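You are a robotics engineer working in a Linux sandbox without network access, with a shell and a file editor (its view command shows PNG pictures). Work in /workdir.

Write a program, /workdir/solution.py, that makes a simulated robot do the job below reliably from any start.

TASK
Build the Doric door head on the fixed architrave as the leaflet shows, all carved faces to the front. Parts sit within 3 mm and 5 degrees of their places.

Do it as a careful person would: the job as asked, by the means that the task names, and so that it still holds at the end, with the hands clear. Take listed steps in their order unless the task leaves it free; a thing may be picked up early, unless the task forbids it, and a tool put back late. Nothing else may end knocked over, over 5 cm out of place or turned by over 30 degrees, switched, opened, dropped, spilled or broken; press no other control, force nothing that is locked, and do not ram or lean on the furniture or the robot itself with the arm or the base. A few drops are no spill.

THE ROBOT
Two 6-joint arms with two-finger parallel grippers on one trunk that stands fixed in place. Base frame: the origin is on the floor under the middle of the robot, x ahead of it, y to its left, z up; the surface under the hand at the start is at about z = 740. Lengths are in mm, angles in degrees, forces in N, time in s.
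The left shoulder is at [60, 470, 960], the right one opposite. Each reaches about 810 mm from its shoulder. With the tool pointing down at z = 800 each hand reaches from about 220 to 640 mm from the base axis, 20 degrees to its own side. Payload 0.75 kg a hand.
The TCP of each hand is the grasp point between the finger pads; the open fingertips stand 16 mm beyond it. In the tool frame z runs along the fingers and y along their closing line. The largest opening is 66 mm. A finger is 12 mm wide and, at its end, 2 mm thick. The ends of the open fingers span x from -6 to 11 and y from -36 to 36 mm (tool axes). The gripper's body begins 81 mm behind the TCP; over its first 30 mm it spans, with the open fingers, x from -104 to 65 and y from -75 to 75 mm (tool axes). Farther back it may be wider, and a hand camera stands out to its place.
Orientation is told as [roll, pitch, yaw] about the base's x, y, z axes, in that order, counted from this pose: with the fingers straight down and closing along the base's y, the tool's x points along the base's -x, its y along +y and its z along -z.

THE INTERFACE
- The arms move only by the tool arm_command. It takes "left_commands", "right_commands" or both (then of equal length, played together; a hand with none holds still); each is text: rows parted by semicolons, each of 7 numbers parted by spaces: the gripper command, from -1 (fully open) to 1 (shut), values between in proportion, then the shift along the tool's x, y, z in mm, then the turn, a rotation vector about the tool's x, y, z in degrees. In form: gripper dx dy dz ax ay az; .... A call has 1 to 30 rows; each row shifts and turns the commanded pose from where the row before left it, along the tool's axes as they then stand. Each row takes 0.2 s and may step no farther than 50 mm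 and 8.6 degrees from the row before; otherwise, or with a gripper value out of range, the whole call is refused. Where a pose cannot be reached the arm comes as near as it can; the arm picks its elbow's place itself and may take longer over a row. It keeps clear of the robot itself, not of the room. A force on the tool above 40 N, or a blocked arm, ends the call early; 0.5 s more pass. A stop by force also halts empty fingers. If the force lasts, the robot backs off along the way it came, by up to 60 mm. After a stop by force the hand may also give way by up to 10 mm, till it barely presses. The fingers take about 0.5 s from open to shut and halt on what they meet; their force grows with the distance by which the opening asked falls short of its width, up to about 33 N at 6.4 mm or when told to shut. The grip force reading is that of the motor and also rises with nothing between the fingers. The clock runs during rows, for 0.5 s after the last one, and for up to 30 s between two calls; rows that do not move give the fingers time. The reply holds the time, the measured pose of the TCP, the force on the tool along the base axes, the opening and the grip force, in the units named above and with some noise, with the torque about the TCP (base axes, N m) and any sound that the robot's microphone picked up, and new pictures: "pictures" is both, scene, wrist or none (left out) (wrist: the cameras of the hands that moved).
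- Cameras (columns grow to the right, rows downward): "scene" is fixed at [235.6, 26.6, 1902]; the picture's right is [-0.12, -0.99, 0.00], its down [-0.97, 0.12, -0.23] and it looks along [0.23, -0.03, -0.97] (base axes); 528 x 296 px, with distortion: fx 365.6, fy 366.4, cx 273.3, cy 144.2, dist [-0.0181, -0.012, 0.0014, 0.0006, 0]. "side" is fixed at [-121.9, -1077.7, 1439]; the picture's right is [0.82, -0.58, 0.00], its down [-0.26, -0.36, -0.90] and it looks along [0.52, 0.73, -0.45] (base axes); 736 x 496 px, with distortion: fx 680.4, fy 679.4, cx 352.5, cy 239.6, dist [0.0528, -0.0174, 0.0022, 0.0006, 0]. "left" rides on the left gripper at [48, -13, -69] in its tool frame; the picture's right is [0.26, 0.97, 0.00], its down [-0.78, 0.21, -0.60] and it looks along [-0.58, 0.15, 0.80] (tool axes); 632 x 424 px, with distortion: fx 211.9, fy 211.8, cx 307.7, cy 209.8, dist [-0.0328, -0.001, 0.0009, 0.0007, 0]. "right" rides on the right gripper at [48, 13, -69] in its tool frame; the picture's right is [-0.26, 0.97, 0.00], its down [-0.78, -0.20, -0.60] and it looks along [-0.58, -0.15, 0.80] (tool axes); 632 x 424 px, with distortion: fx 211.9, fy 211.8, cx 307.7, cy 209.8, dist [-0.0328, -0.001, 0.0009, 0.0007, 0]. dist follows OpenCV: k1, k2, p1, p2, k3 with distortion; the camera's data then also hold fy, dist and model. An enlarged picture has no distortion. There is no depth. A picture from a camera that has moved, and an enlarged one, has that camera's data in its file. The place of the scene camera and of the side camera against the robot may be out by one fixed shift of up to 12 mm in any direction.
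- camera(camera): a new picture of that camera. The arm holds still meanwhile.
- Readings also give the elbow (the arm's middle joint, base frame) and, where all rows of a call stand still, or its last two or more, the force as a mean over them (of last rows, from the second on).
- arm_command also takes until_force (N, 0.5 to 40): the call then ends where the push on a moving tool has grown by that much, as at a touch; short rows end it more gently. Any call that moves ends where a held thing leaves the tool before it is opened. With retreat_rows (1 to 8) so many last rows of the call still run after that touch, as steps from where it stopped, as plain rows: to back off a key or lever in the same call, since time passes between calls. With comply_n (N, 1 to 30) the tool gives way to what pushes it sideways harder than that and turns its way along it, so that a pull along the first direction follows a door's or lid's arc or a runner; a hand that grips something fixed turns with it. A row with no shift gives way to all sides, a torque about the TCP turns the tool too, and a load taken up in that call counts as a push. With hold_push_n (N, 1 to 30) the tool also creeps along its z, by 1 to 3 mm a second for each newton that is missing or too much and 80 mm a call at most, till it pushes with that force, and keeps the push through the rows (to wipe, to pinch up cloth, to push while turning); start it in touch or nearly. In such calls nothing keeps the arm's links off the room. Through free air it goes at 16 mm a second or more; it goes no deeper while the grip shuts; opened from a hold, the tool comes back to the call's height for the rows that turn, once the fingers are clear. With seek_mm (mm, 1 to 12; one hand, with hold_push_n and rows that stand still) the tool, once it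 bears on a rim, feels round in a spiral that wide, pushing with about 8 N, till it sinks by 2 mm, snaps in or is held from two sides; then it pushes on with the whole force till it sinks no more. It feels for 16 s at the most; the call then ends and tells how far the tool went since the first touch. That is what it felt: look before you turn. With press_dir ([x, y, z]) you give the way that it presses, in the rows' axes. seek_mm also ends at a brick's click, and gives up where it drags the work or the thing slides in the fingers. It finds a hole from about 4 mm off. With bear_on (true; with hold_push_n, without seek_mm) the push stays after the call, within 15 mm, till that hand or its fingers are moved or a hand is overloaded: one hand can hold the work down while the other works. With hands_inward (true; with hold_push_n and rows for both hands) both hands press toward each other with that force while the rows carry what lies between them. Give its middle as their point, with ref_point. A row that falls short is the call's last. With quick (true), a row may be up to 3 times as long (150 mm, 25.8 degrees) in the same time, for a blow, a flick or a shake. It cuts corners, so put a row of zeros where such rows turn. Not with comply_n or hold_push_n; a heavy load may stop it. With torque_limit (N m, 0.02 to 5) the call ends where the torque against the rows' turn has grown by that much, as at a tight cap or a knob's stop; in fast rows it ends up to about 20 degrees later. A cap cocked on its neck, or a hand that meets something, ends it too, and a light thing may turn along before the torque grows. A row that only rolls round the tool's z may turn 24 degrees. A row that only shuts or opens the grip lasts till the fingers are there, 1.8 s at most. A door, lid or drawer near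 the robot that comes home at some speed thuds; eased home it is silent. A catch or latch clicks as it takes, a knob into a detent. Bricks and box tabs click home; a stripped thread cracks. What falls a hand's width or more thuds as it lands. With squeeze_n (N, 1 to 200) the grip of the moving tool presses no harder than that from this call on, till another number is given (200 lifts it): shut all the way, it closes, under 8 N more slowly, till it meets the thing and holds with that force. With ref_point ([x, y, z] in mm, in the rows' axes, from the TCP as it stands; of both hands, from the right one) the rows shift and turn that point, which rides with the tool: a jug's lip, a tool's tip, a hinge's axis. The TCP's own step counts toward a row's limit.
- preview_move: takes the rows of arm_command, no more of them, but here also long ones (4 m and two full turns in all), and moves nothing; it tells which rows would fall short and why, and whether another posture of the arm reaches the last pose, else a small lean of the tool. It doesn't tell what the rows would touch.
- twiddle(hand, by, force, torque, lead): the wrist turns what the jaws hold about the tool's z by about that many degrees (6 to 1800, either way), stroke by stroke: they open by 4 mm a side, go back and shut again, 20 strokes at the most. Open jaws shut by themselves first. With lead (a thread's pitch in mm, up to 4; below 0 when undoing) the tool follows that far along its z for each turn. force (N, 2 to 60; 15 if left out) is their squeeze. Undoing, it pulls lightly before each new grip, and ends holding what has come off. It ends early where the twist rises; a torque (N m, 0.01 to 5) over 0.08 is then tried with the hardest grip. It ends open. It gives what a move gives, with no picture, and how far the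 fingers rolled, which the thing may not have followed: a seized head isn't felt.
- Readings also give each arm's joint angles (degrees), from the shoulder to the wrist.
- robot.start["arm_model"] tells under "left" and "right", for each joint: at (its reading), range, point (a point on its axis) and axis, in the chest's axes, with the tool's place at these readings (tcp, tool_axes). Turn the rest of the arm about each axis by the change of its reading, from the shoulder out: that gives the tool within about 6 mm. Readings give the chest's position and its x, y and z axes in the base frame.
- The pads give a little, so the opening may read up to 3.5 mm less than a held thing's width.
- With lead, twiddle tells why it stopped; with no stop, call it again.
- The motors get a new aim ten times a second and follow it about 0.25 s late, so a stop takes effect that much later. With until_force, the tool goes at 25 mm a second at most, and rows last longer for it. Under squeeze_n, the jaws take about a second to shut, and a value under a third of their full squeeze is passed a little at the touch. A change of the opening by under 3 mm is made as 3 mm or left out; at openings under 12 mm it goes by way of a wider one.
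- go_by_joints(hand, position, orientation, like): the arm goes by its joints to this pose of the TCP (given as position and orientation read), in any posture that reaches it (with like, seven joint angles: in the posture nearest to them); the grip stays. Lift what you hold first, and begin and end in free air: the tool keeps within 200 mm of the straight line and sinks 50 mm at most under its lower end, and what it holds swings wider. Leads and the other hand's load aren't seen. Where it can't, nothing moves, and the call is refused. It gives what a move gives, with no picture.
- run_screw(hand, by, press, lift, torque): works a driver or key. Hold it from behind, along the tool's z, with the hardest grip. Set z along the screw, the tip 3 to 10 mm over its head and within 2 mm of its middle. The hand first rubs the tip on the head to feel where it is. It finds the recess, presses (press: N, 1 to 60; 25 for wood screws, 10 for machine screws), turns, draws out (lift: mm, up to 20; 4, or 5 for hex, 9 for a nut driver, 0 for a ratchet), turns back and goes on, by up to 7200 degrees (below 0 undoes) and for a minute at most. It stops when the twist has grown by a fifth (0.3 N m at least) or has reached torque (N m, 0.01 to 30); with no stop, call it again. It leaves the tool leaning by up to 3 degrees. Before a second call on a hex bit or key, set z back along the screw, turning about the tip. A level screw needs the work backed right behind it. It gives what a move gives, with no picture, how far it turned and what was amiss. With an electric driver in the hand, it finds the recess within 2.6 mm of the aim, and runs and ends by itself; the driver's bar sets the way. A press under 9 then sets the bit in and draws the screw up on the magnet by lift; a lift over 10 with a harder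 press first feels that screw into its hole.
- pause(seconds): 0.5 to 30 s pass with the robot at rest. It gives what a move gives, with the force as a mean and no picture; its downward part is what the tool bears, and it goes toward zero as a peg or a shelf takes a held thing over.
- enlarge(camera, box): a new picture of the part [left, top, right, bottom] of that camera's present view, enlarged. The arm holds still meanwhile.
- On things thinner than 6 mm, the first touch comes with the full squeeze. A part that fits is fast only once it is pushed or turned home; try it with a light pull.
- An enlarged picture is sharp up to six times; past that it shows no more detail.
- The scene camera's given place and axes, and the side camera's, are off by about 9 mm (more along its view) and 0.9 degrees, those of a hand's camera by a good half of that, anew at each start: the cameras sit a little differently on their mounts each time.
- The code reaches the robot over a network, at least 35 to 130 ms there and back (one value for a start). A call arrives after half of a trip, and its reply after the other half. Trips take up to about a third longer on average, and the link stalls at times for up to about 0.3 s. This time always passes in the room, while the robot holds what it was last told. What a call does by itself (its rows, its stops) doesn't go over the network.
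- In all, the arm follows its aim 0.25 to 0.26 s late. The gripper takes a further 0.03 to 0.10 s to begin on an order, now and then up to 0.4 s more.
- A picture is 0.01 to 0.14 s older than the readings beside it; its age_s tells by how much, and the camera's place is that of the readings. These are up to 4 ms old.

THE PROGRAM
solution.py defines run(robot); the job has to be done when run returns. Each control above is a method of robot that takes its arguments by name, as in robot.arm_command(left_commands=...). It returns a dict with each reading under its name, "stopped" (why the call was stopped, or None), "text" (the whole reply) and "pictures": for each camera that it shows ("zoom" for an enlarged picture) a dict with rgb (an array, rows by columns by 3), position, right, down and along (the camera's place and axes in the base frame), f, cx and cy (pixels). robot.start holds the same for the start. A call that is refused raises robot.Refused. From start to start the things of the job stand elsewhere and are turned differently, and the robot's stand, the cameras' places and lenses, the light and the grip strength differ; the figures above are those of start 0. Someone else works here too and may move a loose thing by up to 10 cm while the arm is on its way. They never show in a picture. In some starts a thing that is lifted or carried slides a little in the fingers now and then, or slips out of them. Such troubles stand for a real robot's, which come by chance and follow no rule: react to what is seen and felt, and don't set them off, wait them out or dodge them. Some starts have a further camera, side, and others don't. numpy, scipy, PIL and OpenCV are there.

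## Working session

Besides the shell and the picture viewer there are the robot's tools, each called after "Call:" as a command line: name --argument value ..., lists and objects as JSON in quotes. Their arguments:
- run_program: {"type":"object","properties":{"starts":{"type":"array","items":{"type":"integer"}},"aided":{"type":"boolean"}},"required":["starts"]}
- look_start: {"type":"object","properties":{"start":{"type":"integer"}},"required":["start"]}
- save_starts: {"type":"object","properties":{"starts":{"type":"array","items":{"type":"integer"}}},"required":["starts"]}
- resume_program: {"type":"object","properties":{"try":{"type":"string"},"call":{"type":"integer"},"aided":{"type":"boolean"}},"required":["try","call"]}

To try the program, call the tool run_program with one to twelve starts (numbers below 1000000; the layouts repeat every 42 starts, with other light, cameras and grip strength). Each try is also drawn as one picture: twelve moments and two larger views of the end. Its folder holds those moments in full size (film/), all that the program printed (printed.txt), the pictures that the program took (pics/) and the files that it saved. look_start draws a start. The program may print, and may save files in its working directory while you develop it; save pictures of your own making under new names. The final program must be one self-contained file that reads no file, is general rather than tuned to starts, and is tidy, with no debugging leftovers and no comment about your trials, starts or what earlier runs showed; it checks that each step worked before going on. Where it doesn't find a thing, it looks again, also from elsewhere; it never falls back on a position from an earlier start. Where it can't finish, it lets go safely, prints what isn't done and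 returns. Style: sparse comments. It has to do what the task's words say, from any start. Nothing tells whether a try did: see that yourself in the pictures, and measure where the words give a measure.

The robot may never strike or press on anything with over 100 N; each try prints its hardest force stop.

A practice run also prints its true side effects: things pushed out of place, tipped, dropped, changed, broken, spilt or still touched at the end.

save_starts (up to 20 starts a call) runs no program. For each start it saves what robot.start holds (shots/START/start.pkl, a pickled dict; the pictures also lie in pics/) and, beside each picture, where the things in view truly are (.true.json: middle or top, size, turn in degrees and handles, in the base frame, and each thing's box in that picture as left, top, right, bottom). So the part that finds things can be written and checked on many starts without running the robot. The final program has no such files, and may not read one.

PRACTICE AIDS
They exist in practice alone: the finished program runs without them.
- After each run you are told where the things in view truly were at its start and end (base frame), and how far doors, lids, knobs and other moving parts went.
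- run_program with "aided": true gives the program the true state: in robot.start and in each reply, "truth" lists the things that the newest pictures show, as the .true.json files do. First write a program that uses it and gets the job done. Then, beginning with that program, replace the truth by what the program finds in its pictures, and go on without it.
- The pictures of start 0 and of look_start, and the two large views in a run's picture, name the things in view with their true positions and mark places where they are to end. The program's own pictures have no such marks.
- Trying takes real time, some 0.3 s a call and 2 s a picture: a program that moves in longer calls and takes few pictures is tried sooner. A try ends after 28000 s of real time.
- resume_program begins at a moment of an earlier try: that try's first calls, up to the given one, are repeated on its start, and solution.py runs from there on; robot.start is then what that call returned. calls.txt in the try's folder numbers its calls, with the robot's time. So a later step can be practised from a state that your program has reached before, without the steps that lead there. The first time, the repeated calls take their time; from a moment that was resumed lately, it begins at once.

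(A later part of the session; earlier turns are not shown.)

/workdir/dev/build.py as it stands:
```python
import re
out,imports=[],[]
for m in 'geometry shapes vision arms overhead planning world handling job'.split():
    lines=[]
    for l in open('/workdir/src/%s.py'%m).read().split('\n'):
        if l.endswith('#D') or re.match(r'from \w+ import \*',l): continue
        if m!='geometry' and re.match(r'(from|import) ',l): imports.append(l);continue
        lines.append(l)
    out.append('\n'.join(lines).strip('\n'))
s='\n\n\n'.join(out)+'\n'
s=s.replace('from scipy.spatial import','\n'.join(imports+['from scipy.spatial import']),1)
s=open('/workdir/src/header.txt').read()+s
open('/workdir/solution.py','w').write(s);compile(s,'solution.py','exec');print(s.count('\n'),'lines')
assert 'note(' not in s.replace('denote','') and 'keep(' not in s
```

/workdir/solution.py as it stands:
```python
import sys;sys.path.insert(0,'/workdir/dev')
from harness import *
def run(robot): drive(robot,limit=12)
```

```bash
cd /workdir && python dev/build.py && cmp solution.py v/solution_065.py; sed -n 1,420p solution.py
```

```text
2284 lines
"""Builds the Doric door head.

The parts are found in the scene camera's pictures. Each hand's camera is fitted to models of the parts, which
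calibrates that arm, measures how a part sits in the fingers, steers it into its seat and checks it there.
"""
from collections import Counter
from itertools import product

import cv2
import numpy as np
from scipy.spatial.transform import Rotation
from scipy.optimize import linear_sum_assignment
from scipy.spatial import ConvexHull, cKDTree

RAD = np.pi / 180
DOWN = np.diag([-1.0, 1.0, -1.0])
UP = np.array([0.0, 0.0, 1.0])
TABLE_Z = 740.0


# ---------------------------------------------------------------- poses (4 x 4, mm and degrees)

def vec(*a):
    return np.array(a, float)


def lattice(xs, ys, zs):
    return np.array(list(product(xs, ys, zs)), float)


def norm(v, axis=-1):
    return np.linalg.norm(v, axis=axis)


def unit(v):
    return v / norm(v)[..., None]


def rot(v):
    return cv2.Rodrigues(np.asarray(v, float) * RAD)[0]


def rotvec(R):
    v = vec(R[2, 1] - R[1, 2], R[0, 2] - R[2, 0], R[1, 0] - R[0, 1]) / 2
    sin, cos = norm(v), (np.trace(R) - 1) / 2
    if cos < -0.999:
        return cv2.Rodrigues(np.ascontiguousarray(R))[0].ravel() / RAD
    return v * np.arctan2(sin, cos) / RAD / max(sin, 1e-12)


def rx(deg):
    return rot((deg, 0, 0))


def ry(deg):
    return rot((0, deg, 0))


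def rz(deg):
    return rot((0, 0, deg))


def pose(R=None, p=(0, 0, 0)):
    T = np.eye(4)
    if R is not None:
        T[:3, :3] = R
    T[:3, 3] = p
    return T


def at(x=0.0, y=0.0, z=0.0):
    return pose(None, (x, y, z))


def inv(T):
    return pose(T[:3, :3].T, -T[:3, :3].T @ T[:3, 3])


def apply(T, P):
    if T.ndim > 2:
        return P @ T[:, :3, :3].transpose(0, 2, 1) + T[:, None, :3, 3]
    return P @ T[:3, :3].T + T[:3, 3]


def raised(T, by):
    return at(z=by) @ T


def apart(A, B):
    return norm(A[:3, 3] - B[:3, 3]), norm(rotvec(A[:3, :3].T @ B[:3, :3]))


def blend(A, B, s):
    return pose(A[:3, :3] @ rot(s * rotvec(A[:3, :3].T @ B[:3, :3])), (1 - s) * A[:3, 3] + s * B[:3, 3])


def nudge(T, d, about):
    """T shifted by d[:3] and turned by d[3:] about a point."""
    R = rot(d[3:])
    return pose(R @ T[:3, :3], about + R @ (T[:3, 3] - about) + d[:3])


def offset(T, T0, about):
    """The nudge that takes T0 to T."""
    D = T @ inv(T0)
    return np.r_[apply(D, about) - about, rotvec(D[:3, :3])]


def spread(mm, deg):
    return np.diag(np.r_[np.broadcast_to(mm, 3), np.broadcast_to(deg, 3)] ** 2.0)


class Chain:
    """An arm's joints: azimuth, shoulder, elbow, forearm roll, wrist pitch, wrist roll."""
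    UPPER, FORE, HAND, CRANK = 305.94, 300.0, 199.7, 11.31
    LOW = vec(-115, -90, 24, -150, 14, -165)
    HIGH = vec(115, 66, 160, 150, 118, 165)
    FLANGE = np.array([[0, 0, 1.0], [0, 1, 0], [-1, 0, 0]])

    def __init__(self, shoulder):
        self.shoulder = shoulder

    def frames(self, q):
        R1 = rz(q[0])
        elbow = self.shoulder + R1 @ ry(q[1] + self.CRANK)[:, 2] * self.UPPER
        R3 = R1 @ ry(q[1] + q[2] - 90)
        wrist = elbow + R3[:, 0] * self.FORE
        R4 = R3 @ rx(q[3])
        R5 = R4 @ ry(q[4])
        T = pose(R5 @ rx(q[5]) @ self.FLANGE, wrist + R5[:, 0] * self.HAND)
        axes = np.array([UP, R1[:, 1], R1[:, 1], R3[:, 0], R4[:, 1], R5[:, 0]])
        return T, np.array([self.shoulder, self.shoulder, elbow, wrist, wrist, wrist]), axes

    def tool(self, q):
        return self.frames(q)[0]

    def jacobian(self, q, about):
        _, points, axes = self.frames(q)
        return np.vstack([np.cross(axes, about - points).T * RAD, axes.T])

    def joints(self, T):
        """The angles for one tool pose or for an array of them; out of reach, the arm is straight."""
        x, y, z = np.moveaxis(T[..., :3, 3] - T[..., :3, 2] * self.HAND - self.shoulder, -1, 0)
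        azimuth = np.arctan2(y, x)
        bend = np.arccos(np.clip((x * x + y * y + z * z - self.UPPER ** 2 - self.FORE ** 2) / (2 * self.UPPER * self.FORE), -1, 1))
        lean = np.arctan2(np.hypot(x, y), z) - np.arctan2(self.FORE * np.sin(bend), self.UPPER + self.FORE * np.cos(bend))
        out = np.stack([np.cos(azimuth), np.sin(azimuth), 0 * x], -1)
        along = out * np.sin(lean + bend)[..., None] + UP * np.cos(lean + bend)[..., None]
        across = np.cross(UP, out)
        M = np.stack([along, across, np.cross(along, across)], -2) @ T[..., :3, :3] @ self.FLANGE.T
        return np.stack([azimuth, lean - self.CRANK * RAD, bend + self.CRANK * RAD, np.arctan2(M[..., 1, 0], -M[..., 2, 0]),
                         np.arccos(np.clip(M[..., 0, 0], -1, 1)), np.arctan2(M[..., 0, 1], M[..., 0, 2])], -1) / RAD

    def allows(self, q, slack=0.0):
        return ((q > self.LOW - slack) & (q < self.HIGH + slack)).all(-1)


# ---------------------------------------------------------------- part models (x across, front towards -y, z up)

TABLE, CREAM, TAN, BRICK, WALNUT, PAPER, ROBOT, UNKNOWN = range(8)
REDNESS = vec(0.0, 0.18, 0.28, 0.5, 0.41, 0.15, 0.0, 0.0)


def inset(poly, by):
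    d = unit(np.roll(poly, -1, 0) - poly)
    n = np.c_[-d[:, 1], d[:, 0]]
    n *= np.sign((n * (poly.mean(0) - poly)).sum())
    m = np.roll(n, 1, 0)
    return poly + by * (n + m) / (1 + (n * m).sum(1))[:, None]


def prism(poly, z0, z1, top=0.0, foot=0.0):
    poly = np.array(poly, float)
    rings = [(poly, z0 + foot), (poly, z1 - top)] + [(inset(poly, c), z) for c, z in ((foot, z0), (top, z1)) if c]
    return np.vstack([np.c_[ring, np.full(len(ring), z)] for ring, z in rings])


def box(x0, x1, y0, y1, z0, z1, top=0.0, foot=0.0):
    return prism([(x0, y0), (x1, y0), (x1, y1), (x0, y1)], z0, z1, top, foot)


def block(x0, x1, y0, y1, z0, z1, bevel=0.8):
    middle, half = vec(x0 + x1, y0 + y1, z0 + z1) / 2, vec(x1 - x0, y1 - y0, z1 - z0) / 2
    return np.array([middle + signs * (half - bevel + bevel * e) for signs in product((-1, 1), repeat=3) for e in np.eye(3)])


def circle(x, y, r, n=12):
    a = np.arange(n) * 2 * np.pi / n
    return np.c_[x + r * np.cos(a), y + r * np.sin(a)]


def hull2(points):
    return cv2.convexHull(np.round(points).astype('i4'))


class Shape:
    """A union of convex pieces, with points along its creases."""

    def __init__(self, *groups, edges=True):
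        self.pieces = [np.array(v, float) for _, pieces in groups for v in pieces]
        self.stuff = [stuff for stuff, pieces in groups for _ in pieces]
        hulls = [ConvexHull(v) for v in self.pieces]
        self.planes = [h.equations[np.unique(h.equations.round(4), axis=0, return_index=True)[1]].astype('f4')
                       for h in hulls]
        self.corners = np.vstack(self.pieces)
        self.lo, self.hi = self.corners.min(0), self.corners.max(0)
        self.middle = (self.lo + self.hi) / 2
        if edges:
            self.trace(hulls)

    def depth(self, P):
        return np.min([(P @ p[:, :3].T + p[:, 3]).max(-1) for p in self.planes], 0)

    def trace(self, hulls):
        rows = []
        for h in hulls:
            for f, k in product(range(len(h.simplices)), range(3)):
                n1, n2 = h.equations[f, :3], h.equations[h.neighbors[f, k], :3]
                if h.neighbors[f, k] > f and n1 @ n2 < 0.9999:
                    a, b = h.points[np.delete(h.simplices[f], k)]
                    length = norm(b - a)
                    s = np.arange(int(length / (0.6 if length < 100 else 1.5)) + 1)
                    rows.append(np.c_[a + np.outer((s + 0.5) / len(s), b - a),
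                                      np.tile([*unit(b - a), *n1, *n2, length / len(s)], (len(s), 1)),
                                      (s * 0.618034 + 0.37 * len(rows)) % 1])
        e = np.vstack(rows)
        u, v = e[:, 6:9], np.cross(e[:, 3:6], e[:, 6:9])
        solid = sum((self.depth(e[:, :3] + 0.1 * (np.cos(w) * u + np.sin(w) * v)) < 0).astype(int)
                    for w in (np.arange(24) + 0.5) * np.pi / 12)
        # gentle creases and those of a chamfer that faces down show only on the outline
        smooth = ((u * e[:, 9:12]).sum(1) > 0.82) | (np.abs(e[:, [8, 11]] + 0.7) < 0.05).any(1)
        keep = np.where(smooth, solid <= 12, (np.abs(solid - 12) > 2) & (solid < 23))
        self.P, self.tangent, self.face1, self.face2 = np.split(e[keep, :12], 4, 1)
        self.share, self.lot, self.smooth = e[keep, 12], e[keep, 13], smooth[keep]

    def cast(self, origin, rays, reach, stuff):
        """Shortens `reach` along each ray to its first hit, noting what was hit."""
        with np.errstate(divide='ignore', invalid='ignore'):
            a, b = (self.lo - origin) / rays, (self.hi - origin) / rays
            near, far = np.minimum(a, b).max(1), np.maximum(a, b).min(1)
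            some = np.flatnonzero((near <= far) & (far > 0) & (near < reach))
            if not len(some):
                return
            d, best, what = rays[some].astype('f4').T, reach[some], stuff[some]
            for p, m in zip(self.planes, self.stuff):
                slope = p[:, :3] @ d
                t = -(p[:, :3] @ origin + p[:, 3] + 0.02).astype('f4')[:, None] / slope
                near = np.where(slope < 0, t, -1e9).max(0)
                hit = (near < np.where(slope >= 0, t, 1e9).min(0)) & (near > 0) & (near < best)
                best[hit], what[hit] = near[hit], m
            reach[some], stuff[some] = best, what


FRIEZE_Z, FRIEZE_H, BAND_H, SLOT_Z, CORONA_H = 58.0, 66.0, 36.0, 13.0, 17.7
BAND_Y, CORONA_Y, CROWN_Y = -1.3, -12.45, -14.55
TENONS = (-171.0, -57.0, 57.0, 171.0)
SLOTS = tuple(50.0 * (i - 3.5) for i in range(8))


def tenon(x, z):
    return box(x - 12, x + 12, -6, 6, z, z + 12, 1.5)


def pins(x, y, z):
    return [prism(circle(s * x, y, 4), z, z + 9, 1.5) for s in (-1, 1)]


def architrave():
    regulae = [box(x - 26, x + 26, -23, -20, 48.8, 51.3) for x in TENONS]
    return Shape((TAN, [box(-225, 225, -40.3, 40, 0, 17.5, 0.6)] + [tenon(x, FRIEZE_Z) for x in TENONS]),
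                 (CREAM, [box(-199, 199, -20, 20, 17.5, 51.3), box(-204, 204, -25.3, 20, 51.3, FRIEZE_Z, 0.6)] + regulae))


def triglyph():
    h = FRIEZE_H
    bars = [prism([(a, -15.9), (a + 4.1, -20), (b - 4.1, -20), (b, -15.9)], 0, 56)
            for a, b in ((-26, -8.7), (-8.7, 8.7), (8.7, 26))]
    return Shape((BRICK, [box(-26, 26, 4.25, 20, 0, h), box(-19.65, 19.65, -4.25, 4.25, 0, h),
                          box(-26, 26, -15.9, -4.25, 0, h), box(-26, 26, -20, -15.9, 56, h), tenon(0, h)] + bars))


def panel():
    rosette = np.vstack([np.insert(circle(0, 32.5, r, 20), 1, y, 1) for r, y in ((22.4, -11), (19.8, -15.9))])
    tongues = [box(a, b, -3.95, 3.95, 0, 65, 0.8, 0.8) for a, b in ((-36.9, -29), (29, 36.9))]
    return Shape((CREAM, [box(-30.55, 30.55, -11, 17.1, 0, 65, 0.8, 0.8), rosette] + tongues))


def band():
    pieces = [box(-204.8, 204.8, -11, 21, 0, BAND_H), box(-204.8, 204.8, -21, -11, 0, SLOT_Z)]
    for a, b in zip((None,) + SLOTS, SLOTS + (None,)):
        left = [(-204.8, -11), (-204.8, -21)] if a is None else [(a + 9.05, -11), (a + 5.9, -21)]
        right = [(204.8, -21), (204.8, -11)] if b is None else [(b - 5.9, -21), (b - 9.05, -11)]
        pieces.append(prism(left + right, SLOT_Z, BAND_H))
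    return Shape((CREAM, pieces), (TAN, pins(150, 3, BAND_H)))


def dentil():
    tail = prism([(-5.15, -1.5), (5.15, -1.5), (8.55, 9.8), (-8.55, 9.8)], 0, 23, 1.2, 1.2)
    return Shape((WALNUT, [box(-14.1, 14.1, -17.9, 0, 0, 23, 0.8, 0.8), tail]))


def corona():
    return Shape((CREAM, [block(-212.8, 212.8, -29, 29, 0, CORONA_H)]), (TAN, pins(120, -4, CORONA_H)))


def crown():
    rings = [np.array([(x, y, z) for x in (e - 226.5, 226.5 - e) for y in (e - 28.9, 28.9)])
             for z, e in ((0, 14), (4.5, 13.5), (8.5, 10.7), (12, 7), (15.5, 3.3), (19, 0.7), (22, 0), (26, 0))]
    return Shape((BRICK, [np.vstack(rings[:2]), np.vstack(rings[1:3]), np.vstack(rings[2:])]))


def leaflet():
    strips = [[(x, 19.1 * k + t - 95, 31.75 * k) for x in (-210, 210) for k in (i, i + 1) for t in (0, 4)] for i in range(8)]
    return Shape((PAPER, strips + [box(-210, 210, -95, 95, 0, 3)]))


SHAPES = {make.__name__: make() for make in (architrave, triglyph, panel, band, dentil, corona, crown, leaflet)}

RESTS = [np.eye(3), rx(90), rx(-90), rx(180), ry(90), ry(-90)]


class Body:
    def __init__(self, kind, T=None, shape=None):
        self.kind, self.T, self.shape = kind, T, shape or SHAPES[kind]
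        self.seat, self.facing, self.doubtful = None, 0.0, False

    @property
    def middle(self):
        return apply(self.T, self.shape.middle)

    @property
    def perched(self):
        return apply(self.T, self.shape.corners)[:, 2].min() > TABLE_Z + 10

    @property
    def lie(self):
        return max(RESTS, key=lambda R: R[2] @ self.T[2, :3])

    def moved(self, T):
        return Body(self.kind, T, self.shape)


def cast(bodies, origin, rays):
    reach, stuff = np.full(len(rays), 5000.0), np.full(len(rays), UNKNOWN)
    down = rays[:, 2] < -0.05
    t = (TABLE_Z - origin[2]) / rays[down, 2]
    x, y, _ = (origin + rays[down] * t[:, None]).T
    reach[down] = t + 40
    stuff[down] = np.where((x > 200) & (x < 950) & (np.abs(y) < 570), TABLE, UNKNOWN)
    for b in bodies:
        R = b.T[:3, :3]
        b.shape.cast((origin - b.T[:3, 3]) @ R, rays @ R, reach, stuff)
    return reach, stuff


def finger(s):
    blade = [(x, s * y, z) for x in (-5, 11) for y, z in ((-1, 18), (4, 18))]
    waist = [(x, s * y, -31) for x in (-26, 22) for y in (2, 20)]
    root = [(x, s * y, z) for x in (-30, 31) for y in (4, 29) for z in (-40, -56)]
    slide = box(-20, 22, min(4 * s, 29 * s), max(4 * s, 29 * s), -75, -50)
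    return Shape((ROBOT, [blade + waist, waist + root, slide]), edges=False)


FINGERS = {s: finger(s) for s in (-1, 1)}


def fingers(tool, opening):
    return [Body('finger', tool @ at(y=s * opening / 2), shape) for s, shape in FINGERS.items()]


# ---------------------------------------------------------------- fitting the models to edges in pictures

GLARE = 248


def sample(image, where):
    where = where.astype('f4')
    return cv2.remap(image, where[..., 0], where[..., 1], cv2.INTER_LINEAR, borderMode=cv2.BORDER_REPLICATE)


def camera_pose(data):
    u, _, v = np.linalg.svd(np.array([data['right'], data['down'], data['along']]).T)
    return pose(u @ v, data['position'])


class Picture:
    def __init__(self, data):
        self.rgb, self.given = data['rgb'], camera_pose(data)
        self.size = np.array(self.rgb.shape[1::-1])
        self.f, self.c = vec(data['f'], data.get('fy', data['f'])), vec(data['cx'], data['cy'])
        self.dist = np.zeros(5) if data.get('dist') is None else np.array(data['dist'], float)
        self.tone = cv2.GaussianBlur(np.sqrt(self.rgb.astype('f4') + 6), (0, 0), 0.8)
        self.gx, self.gy = (cv2.Scharr(self.tone, -1, a, b, scale=1 / 32) for a, b in ((1, 0), (0, 1)))
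        self.hue = 2 * np.log(self.tone[..., :2] / self.tone[..., 1:])
        self.red = self.hue[..., 0].copy()
        self.glare = cv2.GaussianBlur((self.rgb[..., 0] > GLARE).astype('f4'), (0, 0), 0.8)
        self.grain = max(0.025, float(np.median(norm(self.gx[::3, ::3]))))

    def redness(self, table):
        """The redness beyond the table's hue; where glare cuts the red off, the yellowness tells how red it is at least."""
        red, yellow = cv2.split(self.hue - np.float32(table))
        return np.where(self.glare > 0.5, np.maximum(red, np.clip(0.09 + 1.9 * yellow, 0.18, 0.33)), red)

    def project(self, Q):
        x, y = (Q[:, :2] / np.maximum(Q[:, 2:], 1.0)).T
        k1, k2, p1, p2, k3 = self.dist
        r = np.minimum(x * x + y * y, 1.3 * norm(self.c / self.f) ** 2)
        g = 1 + r * (k1 + r * (k2 + r * k3))
        return np.c_[x * g + 2 * p1 * x * y + p2 * (r + 2 * x * x), y * g + p1 * (r + 2 * y * y) + 2 * p2 * x * y] * self.f + self.c

    def rays(self, uv):
        flat = cv2.undistortPoints(((uv - self.c) / self.f).reshape(-1, 1, 2), np.eye(3), self.dist)[:, 0]
        return unit(np.c_[flat, np.ones(len(flat))])

    def inside(self, uv, border=3):
        return ((uv > border) & (uv < self.size - 1 - border)).all(1)


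class Outline:
    """The edge points of some bodies that a picture should show."""
```

Call:
run_program --starts '[32,33,34,35,36,37,38,39,40,41]' --aided false

```text
start 32: the program ran to its end; ended at 1107 s after 723 calls; force stops 0; side effects: none; picture: runs/067_start32/film.png
truly, at the start (base frame, mm): grooved triglyph middle [457.0, -305.0, 779.0], turned -69.0 degrees; grooved triglyph middle [361.0, -322.0, 779.0], turned -113.0 degrees; grooved triglyph middle [533.0, -287.0, 779.0], turned -91.0 degrees; grooved triglyph middle [461.0, -405.0, 779.0], turned -66.0 degrees; rosette panel middle [643.0, -334.0, 773.0], turned -86.0 degrees; rosette panel middle [638.0, -432.0, 773.0], turned -107.0 degrees; rosette panel middle [710.0, -370.0, 773.0], turned -84.0 degrees; slotted dentil band middle [676.0, 256.0, 762.0], turned 4.0 degrees; dovetailed dentil middle [349.0, 89.0, 751.0], turned -117.0 degrees; dovetailed dentil middle [429.0, 169.0, 751.0], turned -61.0 degrees; dovetailed dentil middle [388.0, 21.0, 751.0], turned -83.0 degrees; dovetailed dentil middle [434.0, 78.0, 751.0], turned -110.0 degrees; dovetailed dentil middle [412.0, -44.0, 751.0], turned -66.0 degrees; dovetailed dentil middle [489.0, -87.0, 751.0], turned -76.0 degrees; dovetailed dentil middle [347.0, -48.0, 751.0], turned -81.0 degrees; dovetailed dentil middle [440.0, -222.0, 751.0], turned -67.0 degrees
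truly, at the end (base frame, mm): grooved triglyph middle [570.0, 37.0, 837.0], turned -90.0 degrees; grooved triglyph middle [570.0, -77.0, 837.0], turned -90.0 degrees; grooved triglyph middle [570.0, -191.0, 837.0], turned -90.0 degrees; grooved triglyph middle [570.0, 151.0, 837.0], turned -90.0 degrees; rosette panel middle [571.0, -134.0, 831.0], turned -90.0 degrees; rosette panel middle [571.0, -20.0, 831.0], turned -90.0 degrees; rosette panel middle [570.0, 94.0, 831.0], turned -90.0 degrees; slotted dentil band middle [569.0, -20.0, 886.0], turned -90.0 degrees; dovetailed dentil middle [543.0, 105.0, 888.0], turned -90.0 degrees; dovetailed dentil middle [542.0, 55.0, 888.0], turned -90.0 degrees; dovetailed dentil middle [543.0, 5.0, 888.0], turned -90.0 degrees; dovetailed dentil middle [543.0, 155.0, 888.0], turned -90.0 degrees; dovetailed dentil middle [543.0, -195.0, 888.0], turned -90.0 degrees; dovetailed dentil middle [543.0, -95.0, 888.0], turned -90.0 degrees; dovetailed dentil middle [543.0, -45.0, 888.0], turned -90.0 degrees; dovetailed dentil middle [543.0, -145.0, 888.0], turned -90.0 degrees
The door head is built.

start 33: the program ran to its end; ended at 1200 s after 747 calls; force stops 0; side effects: none; picture: runs/067_start33/film.png
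truly, at the start (base frame, mm): grooved triglyph middle [388.0, -248.0, 779.0], turned -103.0 degrees; grooved triglyph middle [441.0, -418.0, 779.0], turned -133.0 degrees; grooved triglyph middle [572.0, -301.0, 779.0], turned -92.0 degrees; grooved triglyph middle [551.0, -397.0, 779.0], turned -62.0 degrees; rosette panel middle [645.0, -213.0, 773.0], turned -127.0 degrees; rosette panel middle [638.0, -321.0, 773.0], turned -85.0 degrees; rosette panel middle [642.0, -414.0, 773.0], turned -80.0 degrees; slotted dentil band middle [645.0, 246.0, 762.0], turned 1.0 degrees; dovetailed dentil middle [376.0, 179.0, 751.0], turned -72.0 degrees; dovetailed dentil middle [361.0, 52.0, 751.0], turned -100.0 degrees; dovetailed dentil middle [388.0, -25.0, 751.0], turned -72.0 degrees; dovetailed dentil middle [506.0, -1.0, 751.0], turned -107.0 degrees; dovetailed dentil middle [427.0, 67.0, 751.0], turned -103.0 degrees; dovetailed dentil middle [450.0, -98.0, 751.0], turned -48.0 degrees; dovetailed dentil middle [390.0, -128.0, 751.0], turned -88.0 degrees; dovetailed dentil middle [504.0, -162.0, 751.0], turned -81.0 degrees
truly, at the end (base frame, mm): grooved triglyph middle [570.0, -77.0, 837.0], turned -90.0 degrees; grooved triglyph middle [570.0, 37.0, 837.0], turned -90.0 degrees; grooved triglyph middle [570.0, -191.0, 837.0], turned -90.0 degrees; grooved triglyph middle [570.0, 151.0, 837.0], turned -90.0 degrees; rosette panel middle [570.0, -20.0, 831.0], turned -90.0 degrees; rosette panel middle [570.0, -134.0, 831.0], turned -90.0 degrees; rosette panel middle [570.0, 93.0, 831.0], turned -90.0 degrees; slotted dentil band middle [569.0, -20.0, 886.0], turned -90.0 degrees; dovetailed dentil middle [543.0, 155.0, 888.0], turned -90.0 degrees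; dovetailed dentil middle [543.0, 55.0, 888.0], turned -90.0 degrees; dovetailed dentil middle [543.0, -145.0, 888.0], turned -90.0 degrees; dovetailed dentil middle [543.0, 5.0, 888.0], turned -90.0 degrees; dovetailed dentil middle [543.0, 105.0, 888.0], turned -90.0 degrees; dovetailed dentil middle [543.0, -195.0, 888.0], turned -90.0 degrees; dovetailed dentil middle [543.0, -95.0, 888.0], turned -90.0 degrees; dovetailed dentil middle [543.0, -45.0, 888.0], turned -90.0 degrees
Setback: a move was stopped: stopped in row 16 (left hand): the held thing left the tool; the commanded pose is now the measured one
The door head is built.

start 34: the program ran to its end; ended at 1216 s after 771 calls; force stops 0; side effects: none; picture: runs/067_start34/film.png
truly, at the start (base frame, mm): grooved triglyph middle [334.0, -245.0, 779.0], turned -62.0 degrees; grooved triglyph middle [330.0, -358.0, 779.0], turned -73.0 degrees; grooved triglyph middle [472.0, -293.0, 779.0], turned -65.0 degrees; grooved triglyph middle [457.0, -423.0, 779.0], turned -61.0 degrees; rosette panel middle [626.0, -313.0, 773.0], turned -95.0 degrees; rosette panel middle [612.0, -443.0, 773.0], turned -91.0 degrees; rosette panel middle [693.0, -397.0, 773.0], turned -103.0 degrees; slotted dentil band middle [570.0, 260.0, 762.0], turned 0.0 degrees; dovetailed dentil middle [483.0, 193.0, 751.0], turned -101.0 degrees; dovetailed dentil middle [510.0, 85.0, 751.0], turned -93.0 degrees; dovetailed dentil middle [498.0, 136.0, 751.0], turned -94.0 degrees; dovetailed dentil middle [495.0, 15.0, 751.0], turned -48.0 degrees; dovetailed dentil middle [436.0, -19.0, 751.0], turned -75.0 degrees; dovetailed dentil middle [505.0, -161.0, 751.0], turned -88.0 degrees; dovetailed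 dentil middle [428.0, -145.0, 751.0], turned -77.0 degrees; dovetailed dentil middle [551.0, -286.0, 751.0], turned -121.0 degrees
truly, at the end (base frame, mm): grooved triglyph middle [570.0, -191.0, 837.0], turned -90.0 degrees; grooved triglyph middle [570.0, 151.0, 837.0], turned -90.0 degrees; grooved triglyph middle [570.0, 37.0, 837.0], turned -90.0 degrees; grooved triglyph middle [570.0, -77.0, 837.0], turned -90.0 degrees; rosette panel middle [571.0, -134.0, 831.0], turned -90.0 degrees; rosette panel middle [571.0, -20.0, 831.0], turned -90.0 degrees; rosette panel middle [571.0, 94.0, 831.0], turned -90.0 degrees; slotted dentil band middle [569.0, -20.0, 886.0], turned -90.0 degrees; dovetailed dentil middle [544.0, 105.0, 888.0], turned -90.0 degrees; dovetailed dentil middle [543.0, 5.0, 888.0], turned -90.0 degrees; dovetailed dentil middle [543.0, 55.0, 888.0], turned -90.0 degrees; dovetailed dentil middle [543.0, -95.0, 888.0], turned -90.0 degrees; dovetailed dentil middle [543.0, -145.0, 888.0], turned -90.0 degrees; dovetailed dentil middle [543.0, -45.0, 888.0], turned -90.0 degrees; dovetailed dentil middle [543.0, -195.0, 888.0], turned -90.0 degrees; dovetailed dentil middle [544.0, 155.0, 888.0], turned -90.0 degrees
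The door head is built.

start 35: the program ran to its end; ended at 1312 s after 811 calls; force stops 0; side effects: none; picture: runs/067_start35/film.png
truly, at the start (base frame, mm): grooved triglyph middle [440.0, -338.0, 779.0], turned -70.0 degrees; grooved triglyph middle [393.0, -427.0, 779.0], turned -109.0 degrees; grooved triglyph middle [551.0, -291.0, 779.0], turned -84.0 degrees; grooved triglyph middle [556.0, -380.0, 779.0], turned -57.0 degrees; rosette panel middle [640.0, -275.0, 773.0], turned -66.0 degrees; rosette panel middle [645.0, -411.0, 773.0], turned -98.0 degrees; rosette panel middle [717.0, -306.0, 773.0], turned -97.0 degrees; slotted dentil band middle [700.0, 249.0, 762.0], turned 1.0 degrees; dovetailed dentil middle [382.0, 133.0, 751.0], turned -81.0 degrees; dovetailed dentil middle [446.0, 164.0, 751.0], turned -96.0 degrees; dovetailed dentil middle [440.0, 69.0, 751.0], turned -85.0 degrees; dovetailed dentil middle [458.0, 6.0, 751.0], turned -96.0 degrees; dovetailed dentil middle [495.0, -54.0, 751.0], turned -104.0 degrees; dovetailed dentil middle [427.0, -80.0, 751.0], turned -94.0 degrees; dovetailed dentil middle [369.0, -46.0, 751.0], turned -73.0 degrees; dovetailed dentil middle [462.0, -264.0, 751.0], turned -103.0 degrees
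truly, at the end (base frame, mm): grooved triglyph middle [570.0, 151.0, 837.0], turned -90.0 degrees; grooved triglyph middle [570.0, 37.0, 837.0], turned -90.0 degrees; grooved triglyph middle [570.0, -191.0, 837.0], turned -90.0 degrees; grooved triglyph middle [570.0, -77.0, 837.0], turned -90.0 degrees; rosette panel middle [571.0, -134.0, 831.0], turned -90.0 degrees; rosette panel middle [571.0, -20.0, 831.0], turned -90.0 degrees; rosette panel middle [570.0, 95.0, 831.0], turned -90.0 degrees; slotted dentil band middle [569.0, -19.0, 886.0], turned -90.0 degrees; dovetailed dentil middle [543.0, 156.0, 888.0], turned -90.0 degrees; dovetailed dentil middle [543.0, 106.0, 888.0], turned -90.0 degrees; dovetailed dentil middle [543.0, 56.0, 888.0], turned -90.0 degrees; dovetailed dentil middle [543.0, 6.0, 888.0], turned -90.0 degrees; dovetailed dentil middle [544.0, -44.0, 888.0], turned -90.0 degrees; dovetailed dentil middle [544.0, -94.0, 888.0], turned -90.0 degrees; dovetailed dentil middle [544.0, -194.0, 888.0], turned -90.0 degrees; dovetailed dentil middle [544.0, -144.0, 888.0], turned -90.0 degrees
Setback: a move was stopped: stopped in row 11 (left hand): the held thing left the tool; the commanded pose is now the measured one
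The door head is built.

start 36: the program ran to its end; ended at 1165 s after 737 calls; force stops 0; side effects: none; picture: runs/067_start36/film.png
truly, at the start (base frame, mm): grooved triglyph middle [356.0, -250.0, 779.0], turned -95.0 degrees; grooved triglyph middle [364.0, -413.0, 779.0], turned -108.0 degrees; grooved triglyph middle [429.0, -312.0, 779.0], turned -70.0 degrees; grooved triglyph middle [533.0, -424.0, 779.0], turned -87.0 degrees; rosette panel middle [620.0, -285.0, 773.0], turned -62.0 degrees; rosette panel middle [647.0, -471.0, 773.0], turned -97.0 degrees; rosette panel middle [713.0, -330.0, 773.0], turned -95.0 degrees; slotted dentil band middle [610.0, 251.0, 762.0], turned 1.0 degrees; dovetailed dentil middle [361.0, 120.0, 751.0], turned -116.0 degrees; dovetailed dentil middle [396.0, 12.0, 751.0], turned -118.0 degrees; dovetailed dentil middle [422.0, 72.0, 751.0], turned -61.0 degrees; dovetailed dentil middle [461.0, 0.0, 751.0], turned -102.0 degrees; dovetailed dentil middle [508.0, -108.0, 751.0], turned -103.0 degrees; dovetailed dentil middle [394.0, -104.0, 751.0], turned -85.0 degrees; dovetailed dentil middle [404.0, -151.0, 751.0], turned -103.0 degrees; dovetailed dentil middle [539.0, -260.0, 751.0], turned -87.0 degrees
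truly, at the end (base frame, mm): grooved triglyph middle [570.0, -77.0, 837.0], turned -90.0 degrees; grooved triglyph middle [570.0, 151.0, 837.0], turned -90.0 degrees; grooved triglyph middle [570.0, 37.0, 837.0], turned -90.0 degrees; grooved triglyph middle [570.0, -191.0, 837.0], turned -90.0 degrees; rosette panel middle [570.0, -134.0, 831.0], turned -90.0 degrees; rosette panel middle [571.0, -20.0, 831.0], turned -90.0 degrees; rosette panel middle [571.0, 94.0, 831.0], turned -90.0 degrees; slotted dentil band middle [569.0, -21.0, 886.0], turned -90.0 degrees; dovetailed dentil middle [544.0, 154.0, 888.0], turned -90.0 degrees; dovetailed dentil middle [543.0, 104.0, 888.0], turned -90.0 degrees; dovetailed dentil middle [543.0, -96.0, 888.0], turned -90.0 degrees; dovetailed dentil middle [543.0, 54.0, 888.0], turned -90.0 degrees; dovetailed dentil middle [543.0, -46.0, 888.0], turned -90.0 degrees; dovetailed dentil middle [543.0, -146.0, 888.0], turned -90.0 degrees; dovetailed dentil middle [543.0, -196.0, 888.0], turned -90.0 degrees; dovetailed dentil middle [543.0, 4.0, 888.0], turned -90.0 degrees
The door head is built.

start 37: the program ran to its end; ended at 1329 s after 812 calls; force stops 0; side effects: none; picture: runs/067_start37/film.png
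truly, at the start (base frame, mm): grooved triglyph middle [383.0, -263.0, 779.0], turned -80.0 degrees; grooved triglyph middle [463.0, -359.0, 779.0], turned -88.0 degrees; grooved triglyph middle [537.0, -323.0, 779.0], turned -63.0 degrees; grooved triglyph middle [669.0, -376.0, 779.0], turned -63.0 degrees; rosette panel middle [677.0, -250.0, 773.0], turned -83.0 degrees; rosette panel middle [640.0, -471.0, 773.0], turned -107.0 degrees; rosette panel middle [605.0, -361.0, 773.0], turned -89.0 degrees; slotted dentil band middle [661.0, 284.0, 762.0], turned -1.0 degrees; dovetailed dentil middle [318.0, 68.0, 751.0], turned -115.0 degrees; dovetailed dentil middle [491.0, 193.0, 751.0], turned -122.0 degrees; dovetailed dentil middle [427.0, 101.0, 751.0], turned -104.0 degrees; dovetailed dentil middle [505.0, 34.0, 751.0], turned -86.0 degrees; dovetailed dentil middle [437.0, 28.0, 751.0], turned -69.0 degrees; dovetailed dentil middle [490.0, -80.0, 751.0], turned -53.0 degrees; dovetailed dentil middle [467.0, -141.0, 751.0], turned -74.0 degrees; dovetailed dentil middle [494.0, -239.0, 751.0], turned -112.0 degrees
truly, at the end (base frame, mm): grooved triglyph middle [570.0, -77.0, 837.0], turned -90.0 degrees; grooved triglyph middle [570.0, 37.0, 837.0], turned -90.0 degrees; grooved triglyph middle [570.0, 151.0, 837.0], turned -90.0 degrees; grooved triglyph middle [570.0, -191.0, 837.0], turned -90.0 degrees; rosette panel middle [571.0, 94.0, 831.0], turned -90.0 degrees; rosette panel middle [571.0, -20.0, 831.0], turned -90.0 degrees; rosette panel middle [571.0, -134.0, 831.0], turned -90.0 degrees; slotted dentil band middle [570.0, -19.0, 886.0], turned -90.0 degrees; dovetailed dentil middle [544.0, 106.0, 888.0], turned -90.0 degrees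; dovetailed dentil middle [544.0, 156.0, 888.0], turned -90.0 degrees; dovetailed dentil middle [544.0, 56.0, 888.0], turned -90.0 degrees; dovetailed dentil middle [544.0, 6.0, 888.0], turned -90.0 degrees; dovetailed dentil middle [544.0, -44.0, 888.0], turned -90.0 degrees; dovetailed dentil middle [544.0, -194.0, 888.0], turned -90.0 degrees; dovetailed dentil middle [544.0, -94.0, 888.0], turned -90.0 degrees; dovetailed dentil middle [544.0, -144.0, 888.0], turned -90.0 degrees
Setback: the triglyph is not where it was
The door head is built.

start 38: the program ran to its end; ended at 1104 s after 721 calls; force stops 0; side effects: none; picture: runs/067_start38/film.png
truly, at the start (base frame, mm): grooved triglyph middle [455.0, -409.0, 779.0], turned -108.0 degrees; grooved triglyph middle [450.0, -539.0, 779.0], turned -81.0 degrees; grooved triglyph middle [549.0, -389.0, 779.0], turned -102.0 degrees; grooved triglyph middle [563.0, -563.0, 779.0], turned -105.0 degrees; rosette panel middle [706.0, -311.0, 773.0], turned -117.0 degrees; rosette panel middle [640.0, -523.0, 773.0], turned -63.0 degrees; rosette panel middle [619.0, -382.0, 773.0], turned -73.0 degrees; slotted dentil band middle [692.0, 121.0, 762.0], turned -7.0 degrees; dovetailed dentil middle [403.0, 28.0, 751.0], turned -56.0 degrees; dovetailed dentil middle [368.0, -66.0, 751.0], turned -106.0 degrees; dovetailed dentil middle [389.0, -145.0, 751.0], turned -96.0 degrees; dovetailed dentil middle [505.0, -47.0, 751.0], turned -98.0 degrees; dovetailed dentil middle [429.0, -80.0, 751.0], turned -69.0 degrees; dovetailed dentil middle [496.0, -112.0, 751.0], turned -82.0 degrees; dovetailed dentil middle [439.0, -254.0, 751.0], turned -78.0 degrees; dovetailed dentil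 middle [345.0, -292.0, 751.0], turned -104.0 degrees
truly, at the end (base frame, mm): grooved triglyph middle [570.0, -177.0, 837.0], turned -90.0 degrees; grooved triglyph middle [570.0, 51.0, 837.0], turned -90.0 degrees; grooved triglyph middle [570.0, -63.0, 837.0], turned -90.0 degrees; grooved triglyph middle [570.0, -291.0, 837.0], turned -90.0 degrees; rosette panel middle [571.0, -7.0, 831.0], turned -90.0 degrees; rosette panel middle [571.0, -121.0, 831.0], turned -90.0 degrees; rosette panel middle [571.0, -235.0, 831.0], turned -90.0 degrees; slotted dentil band middle [569.0, -120.0, 886.0], turned -90.0 degrees; dovetailed dentil middle [544.0, 55.0, 888.0], turned -90.0 degrees; dovetailed dentil middle [543.0, 5.0, 888.0], turned -90.0 degrees; dovetailed dentil middle [543.0, -195.0, 888.0], turned -90.0 degrees; dovetailed dentil middle [543.0, -45.0, 888.0], turned -90.0 degrees; dovetailed dentil middle [543.0, -145.0, 888.0], turned -90.0 degrees; dovetailed dentil middle [543.0, -95.0, 888.0], turned -90.0 degrees; dovetailed dentil middle [543.0, -295.0, 888.0], turned -90.0 degrees; dovetailed dentil middle [543.0, -245.0, 888.0], turned -90.0 degrees
The door head is built.

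start 39: the program ran to its end; ended at 1199 s after 790 calls; force stops 0; side effects: none; picture: runs/067_start39/film.png
truly, at the start (base frame, mm): grooved triglyph middle [473.0, -304.0, 779.0], turned -112.0 degrees; grooved triglyph middle [373.0, -420.0, 779.0], turned -114.0 degrees; grooved triglyph middle [552.0, -315.0, 779.0], turned -103.0 degrees; grooved triglyph middle [653.0, -442.0, 779.0], turned -65.0 degrees; rosette panel middle [694.0, -229.0, 773.0], turned -113.0 degrees; rosette panel middle [630.0, -352.0, 773.0], turned -63.0 degrees; rosette panel middle [702.0, -351.0, 773.0], turned -104.0 degrees; slotted dentil band middle [670.0, 272.0, 762.0], turned -5.0 degrees; dovetailed dentil middle [372.0, 180.0, 751.0], turned -58.0 degrees; dovetailed dentil middle [378.0, 114.0, 751.0], turned -105.0 degrees; dovetailed dentil middle [461.0, 124.0, 751.0], turned -81.0 degrees; dovetailed dentil middle [510.0, 121.0, 751.0], turned -114.0 degrees; dovetailed dentil middle [440.0, 61.0, 751.0], turned -104.0 degrees; dovetailed dentil middle [480.0, -34.0, 751.0], turned -84.0 degrees; dovetailed dentil middle [422.0, -51.0, 751.0], turned -105.0 degrees; dovetailed dentil middle [461.0, -131.0, 751.0], turned -111.0 degrees
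truly, at the end (base frame, mm): grooved triglyph middle [570.0, -77.0, 837.0], turned -90.0 degrees; grooved triglyph middle [570.0, 151.0, 837.0], turned -90.0 degrees; grooved triglyph middle [570.0, -191.0, 837.0], turned -90.0 degrees; grooved triglyph middle [570.0, 37.0, 837.0], turned -90.0 degrees; rosette panel middle [571.0, -134.0, 831.0], turned -90.0 degrees; rosette panel middle [570.0, -20.0, 831.0], turned -90.0 degrees; rosette panel middle [570.0, 94.0, 831.0], turned -90.0 degrees; slotted dentil band middle [569.0, -20.0, 886.0], turned -90.0 degrees; dovetailed dentil middle [543.0, 155.0, 888.0], turned -90.0 degrees; dovetailed dentil middle [543.0, 105.0, 888.0], turned -90.0 degrees; dovetailed dentil middle [543.0, 5.0, 888.0], turned -89.0 degrees; dovetailed dentil middle [543.0, -45.0, 888.0], turned -90.0 degrees; dovetailed dentil middle [543.0, 55.0, 888.0], turned -90.0 degrees; dovetailed dentil middle [543.0, -95.0, 888.0], turned -90.0 degrees; dovetailed dentil middle [544.0, -145.0, 888.0], turned -90.0 degrees; dovetailed dentil middle [544.0, -195.0, 888.0], turned -90.0 degrees
Setback: the triglyph is not where it was
Setback: the dentil cannot be seated as it is held
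The door head is built.

start 40: the program ran to its end; ended at 1199 s after 740 calls; force stops 0; side effects: none; picture: runs/067_start40/film.png
truly, at the start (base frame, mm): grooved triglyph middle [462.0, -298.0, 779.0], turned -116.0 degrees; grooved triglyph middle [476.0, -414.0, 779.0], turned -93.0 degrees; grooved triglyph middle [552.0, -335.0, 779.0], turned -89.0 degrees; grooved triglyph middle [567.0, -464.0, 779.0], turned -72.0 degrees; rosette panel middle [696.0, -253.0, 773.0], turned -112.0 degrees; rosette panel middle [635.0, -392.0, 773.0], turned -99.0 degrees; rosette panel middle [609.0, -289.0, 773.0], turned -89.0 degrees; slotted dentil band middle [614.0, 268.0, 762.0], turned 0.0 degrees; dovetailed dentil middle [347.0, 62.0, 751.0], turned -81.0 degrees; dovetailed dentil middle [371.0, 11.0, 751.0], turned -78.0 degrees; dovetailed dentil middle [509.0, 61.0, 751.0], turned -107.0 degrees; dovetailed dentil middle [513.0, -82.0, 751.0], turned -62.0 degrees; dovetailed dentil middle [470.0, -13.0, 751.0], turned -79.0 degrees; dovetailed dentil middle [452.0, -81.0, 751.0], turned -60.0 degrees; dovetailed dentil middle [372.0, -50.0, 751.0], turned -136.0 degrees; dovetailed dentil middle [382.0, -109.0, 751.0], turned -105.0 degrees
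truly, at the end (base frame, mm): grooved triglyph middle [570.0, -77.0, 837.0], turned -90.0 degrees; grooved triglyph middle [570.0, 37.0, 837.0], turned -90.0 degrees; grooved triglyph middle [570.0, -191.0, 837.0], turned -90.0 degrees; grooved triglyph middle [570.0, 151.0, 837.0], turned -90.0 degrees; rosette panel middle [570.0, 94.0, 831.0], turned -90.0 degrees; rosette panel middle [570.0, -21.0, 831.0], turned -90.0 degrees; rosette panel middle [570.0, -134.0, 831.0], turned -90.0 degrees; slotted dentil band middle [569.0, -21.0, 886.0], turned -90.0 degrees; dovetailed dentil middle [544.0, 104.0, 888.0], turned -90.0 degrees; dovetailed dentil middle [543.0, -96.0, 888.0], turned -90.0 degrees; dovetailed dentil middle [544.0, 54.0, 888.0], turned -90.0 degrees; dovetailed dentil middle [543.0, 4.0, 888.0], turned -90.0 degrees; dovetailed dentil middle [543.0, -46.0, 888.0], turned -90.0 degrees; dovetailed dentil middle [543.0, -196.0, 888.0], turned -90.0 degrees; dovetailed dentil middle [544.0, 154.0, 888.0], turned -90.0 degrees; dovetailed dentil middle [543.0, -146.0, 888.0], turned -90.0 degrees
Setback: the triglyph is not where it was
The door head is built.

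start 41: the program ran to its end; ended at 1170 s after 763 calls; force stops 0; side effects: none; picture: runs/067_start41/film.png
truly, at the start (base frame, mm): grooved triglyph middle [440.0, -347.0, 779.0], turned -89.0 degrees; grooved triglyph middle [375.0, -376.0, 779.0], turned -91.0 degrees; grooved triglyph middle [573.0, -286.0, 779.0], turned -104.0 degrees; grooved triglyph middle [525.0, -394.0, 779.0], turned -109.0 degrees; rosette panel middle [710.0, -261.0, 773.0], turned -82.0 degrees; rosette panel middle [636.0, -378.0, 773.0], turned -80.0 degrees; rosette panel middle [695.0, -373.0, 773.0], turned -87.0 degrees; slotted dentil band middle [712.0, 236.0, 762.0], turned -7.0 degrees; dovetailed dentil middle [405.0, 169.0, 751.0], turned -103.0 degrees; dovetailed dentil middle [511.0, 16.0, 751.0], turned -115.0 degrees; dovetailed dentil middle [485.0, 155.0, 751.0], turned -72.0 degrees; dovetailed dentil middle [411.0, 15.0, 751.0], turned -55.0 degrees; dovetailed dentil middle [453.0, 83.0, 751.0], turned -131.0 degrees; dovetailed dentil middle [439.0, -50.0, 751.0], turned -107.0 degrees; dovetailed dentil middle [497.0, -142.0, 751.0], turned -114.0 degrees; dovetailed dentil middle [477.0, -242.0, 751.0], turned -126.0 degrees
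truly, at the end (base frame, mm): grooved triglyph middle [570.0, 151.0, 837.0], turned -90.0 degrees; grooved triglyph middle [570.0, 37.0, 837.0], turned -90.0 degrees; grooved triglyph middle [570.0, -77.0, 837.0], turned -90.0 degrees; grooved triglyph middle [570.0, -191.0, 837.0], turned -90.0 degrees; rosette panel middle [570.0, 94.0, 831.0], turned -90.0 degrees; rosette panel middle [570.0, -20.0, 831.0], turned -90.0 degrees; rosette panel middle [570.0, -134.0, 831.0], turned -90.0 degrees; slotted dentil band middle [568.0, -20.0, 886.0], turned -90.0 degrees; dovetailed dentil middle [543.0, 155.0, 888.0], turned -90.0 degrees; dovetailed dentil middle [543.0, 55.0, 888.0], turned -90.0 degrees; dovetailed dentil middle [542.0, 5.0, 888.0], turned -90.0 degrees; dovetailed dentil middle [543.0, -195.0, 888.0], turned -90.0 degrees; dovetailed dentil middle [543.0, 105.0, 888.0], turned -90.0 degrees; dovetailed dentil middle [543.0, -95.0, 888.0], turned -90.0 degrees; dovetailed dentil middle [542.0, -45.0, 888.0], turned -90.0 degrees; dovetailed dentil middle [543.0, -145.0, 888.0], turned -90.0 degrees
The door head is built.
```

```bash
cd /workdir && cat dev/ends.py; python dev/ends.py '067_*' && ls runs/067_start32 runs/067_start32/film && ls runs/067_start32/pics | tail -8
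```

```text
import sys,glob
from PIL import Image,ImageDraw
runs=sorted(sum([glob.glob('/workdir/runs/'+p) for p in sys.argv[1:]],[]))
W=Image.new('RGB',(1280,250*((len(runs)+1)//2)))
for i,r in enumerate(runs):
    im=Image.open(r+'/film.png');w,h=im.size
    t=im.crop((0,h-460,w,h)).resize((640,230));W.paste(t,(640*(i%2),250*(i//2)+18));ImageDraw.Draw(W).text((640*(i%2)+4,250*(i//2)+3),r.split('/')[-1])
W.save('/workdir/v/ends.png')
runs/067_start32:
calls.txt
film
film.png
pics
printed.txt
solution.py

runs/067_start32/film:
00_0s.png
01_63s.png
02_123s.png
03_195s.png
04_287s.png
05_388s.png
06_526s.png
07_596s.png
08_693s.png
09_872s.png
10_987s.png
11_1107s.png
754_right.json
754_right.png
755_zoom.json
755_zoom.png
759_left.json
759_left.png
760_right.json
760_right.png
```

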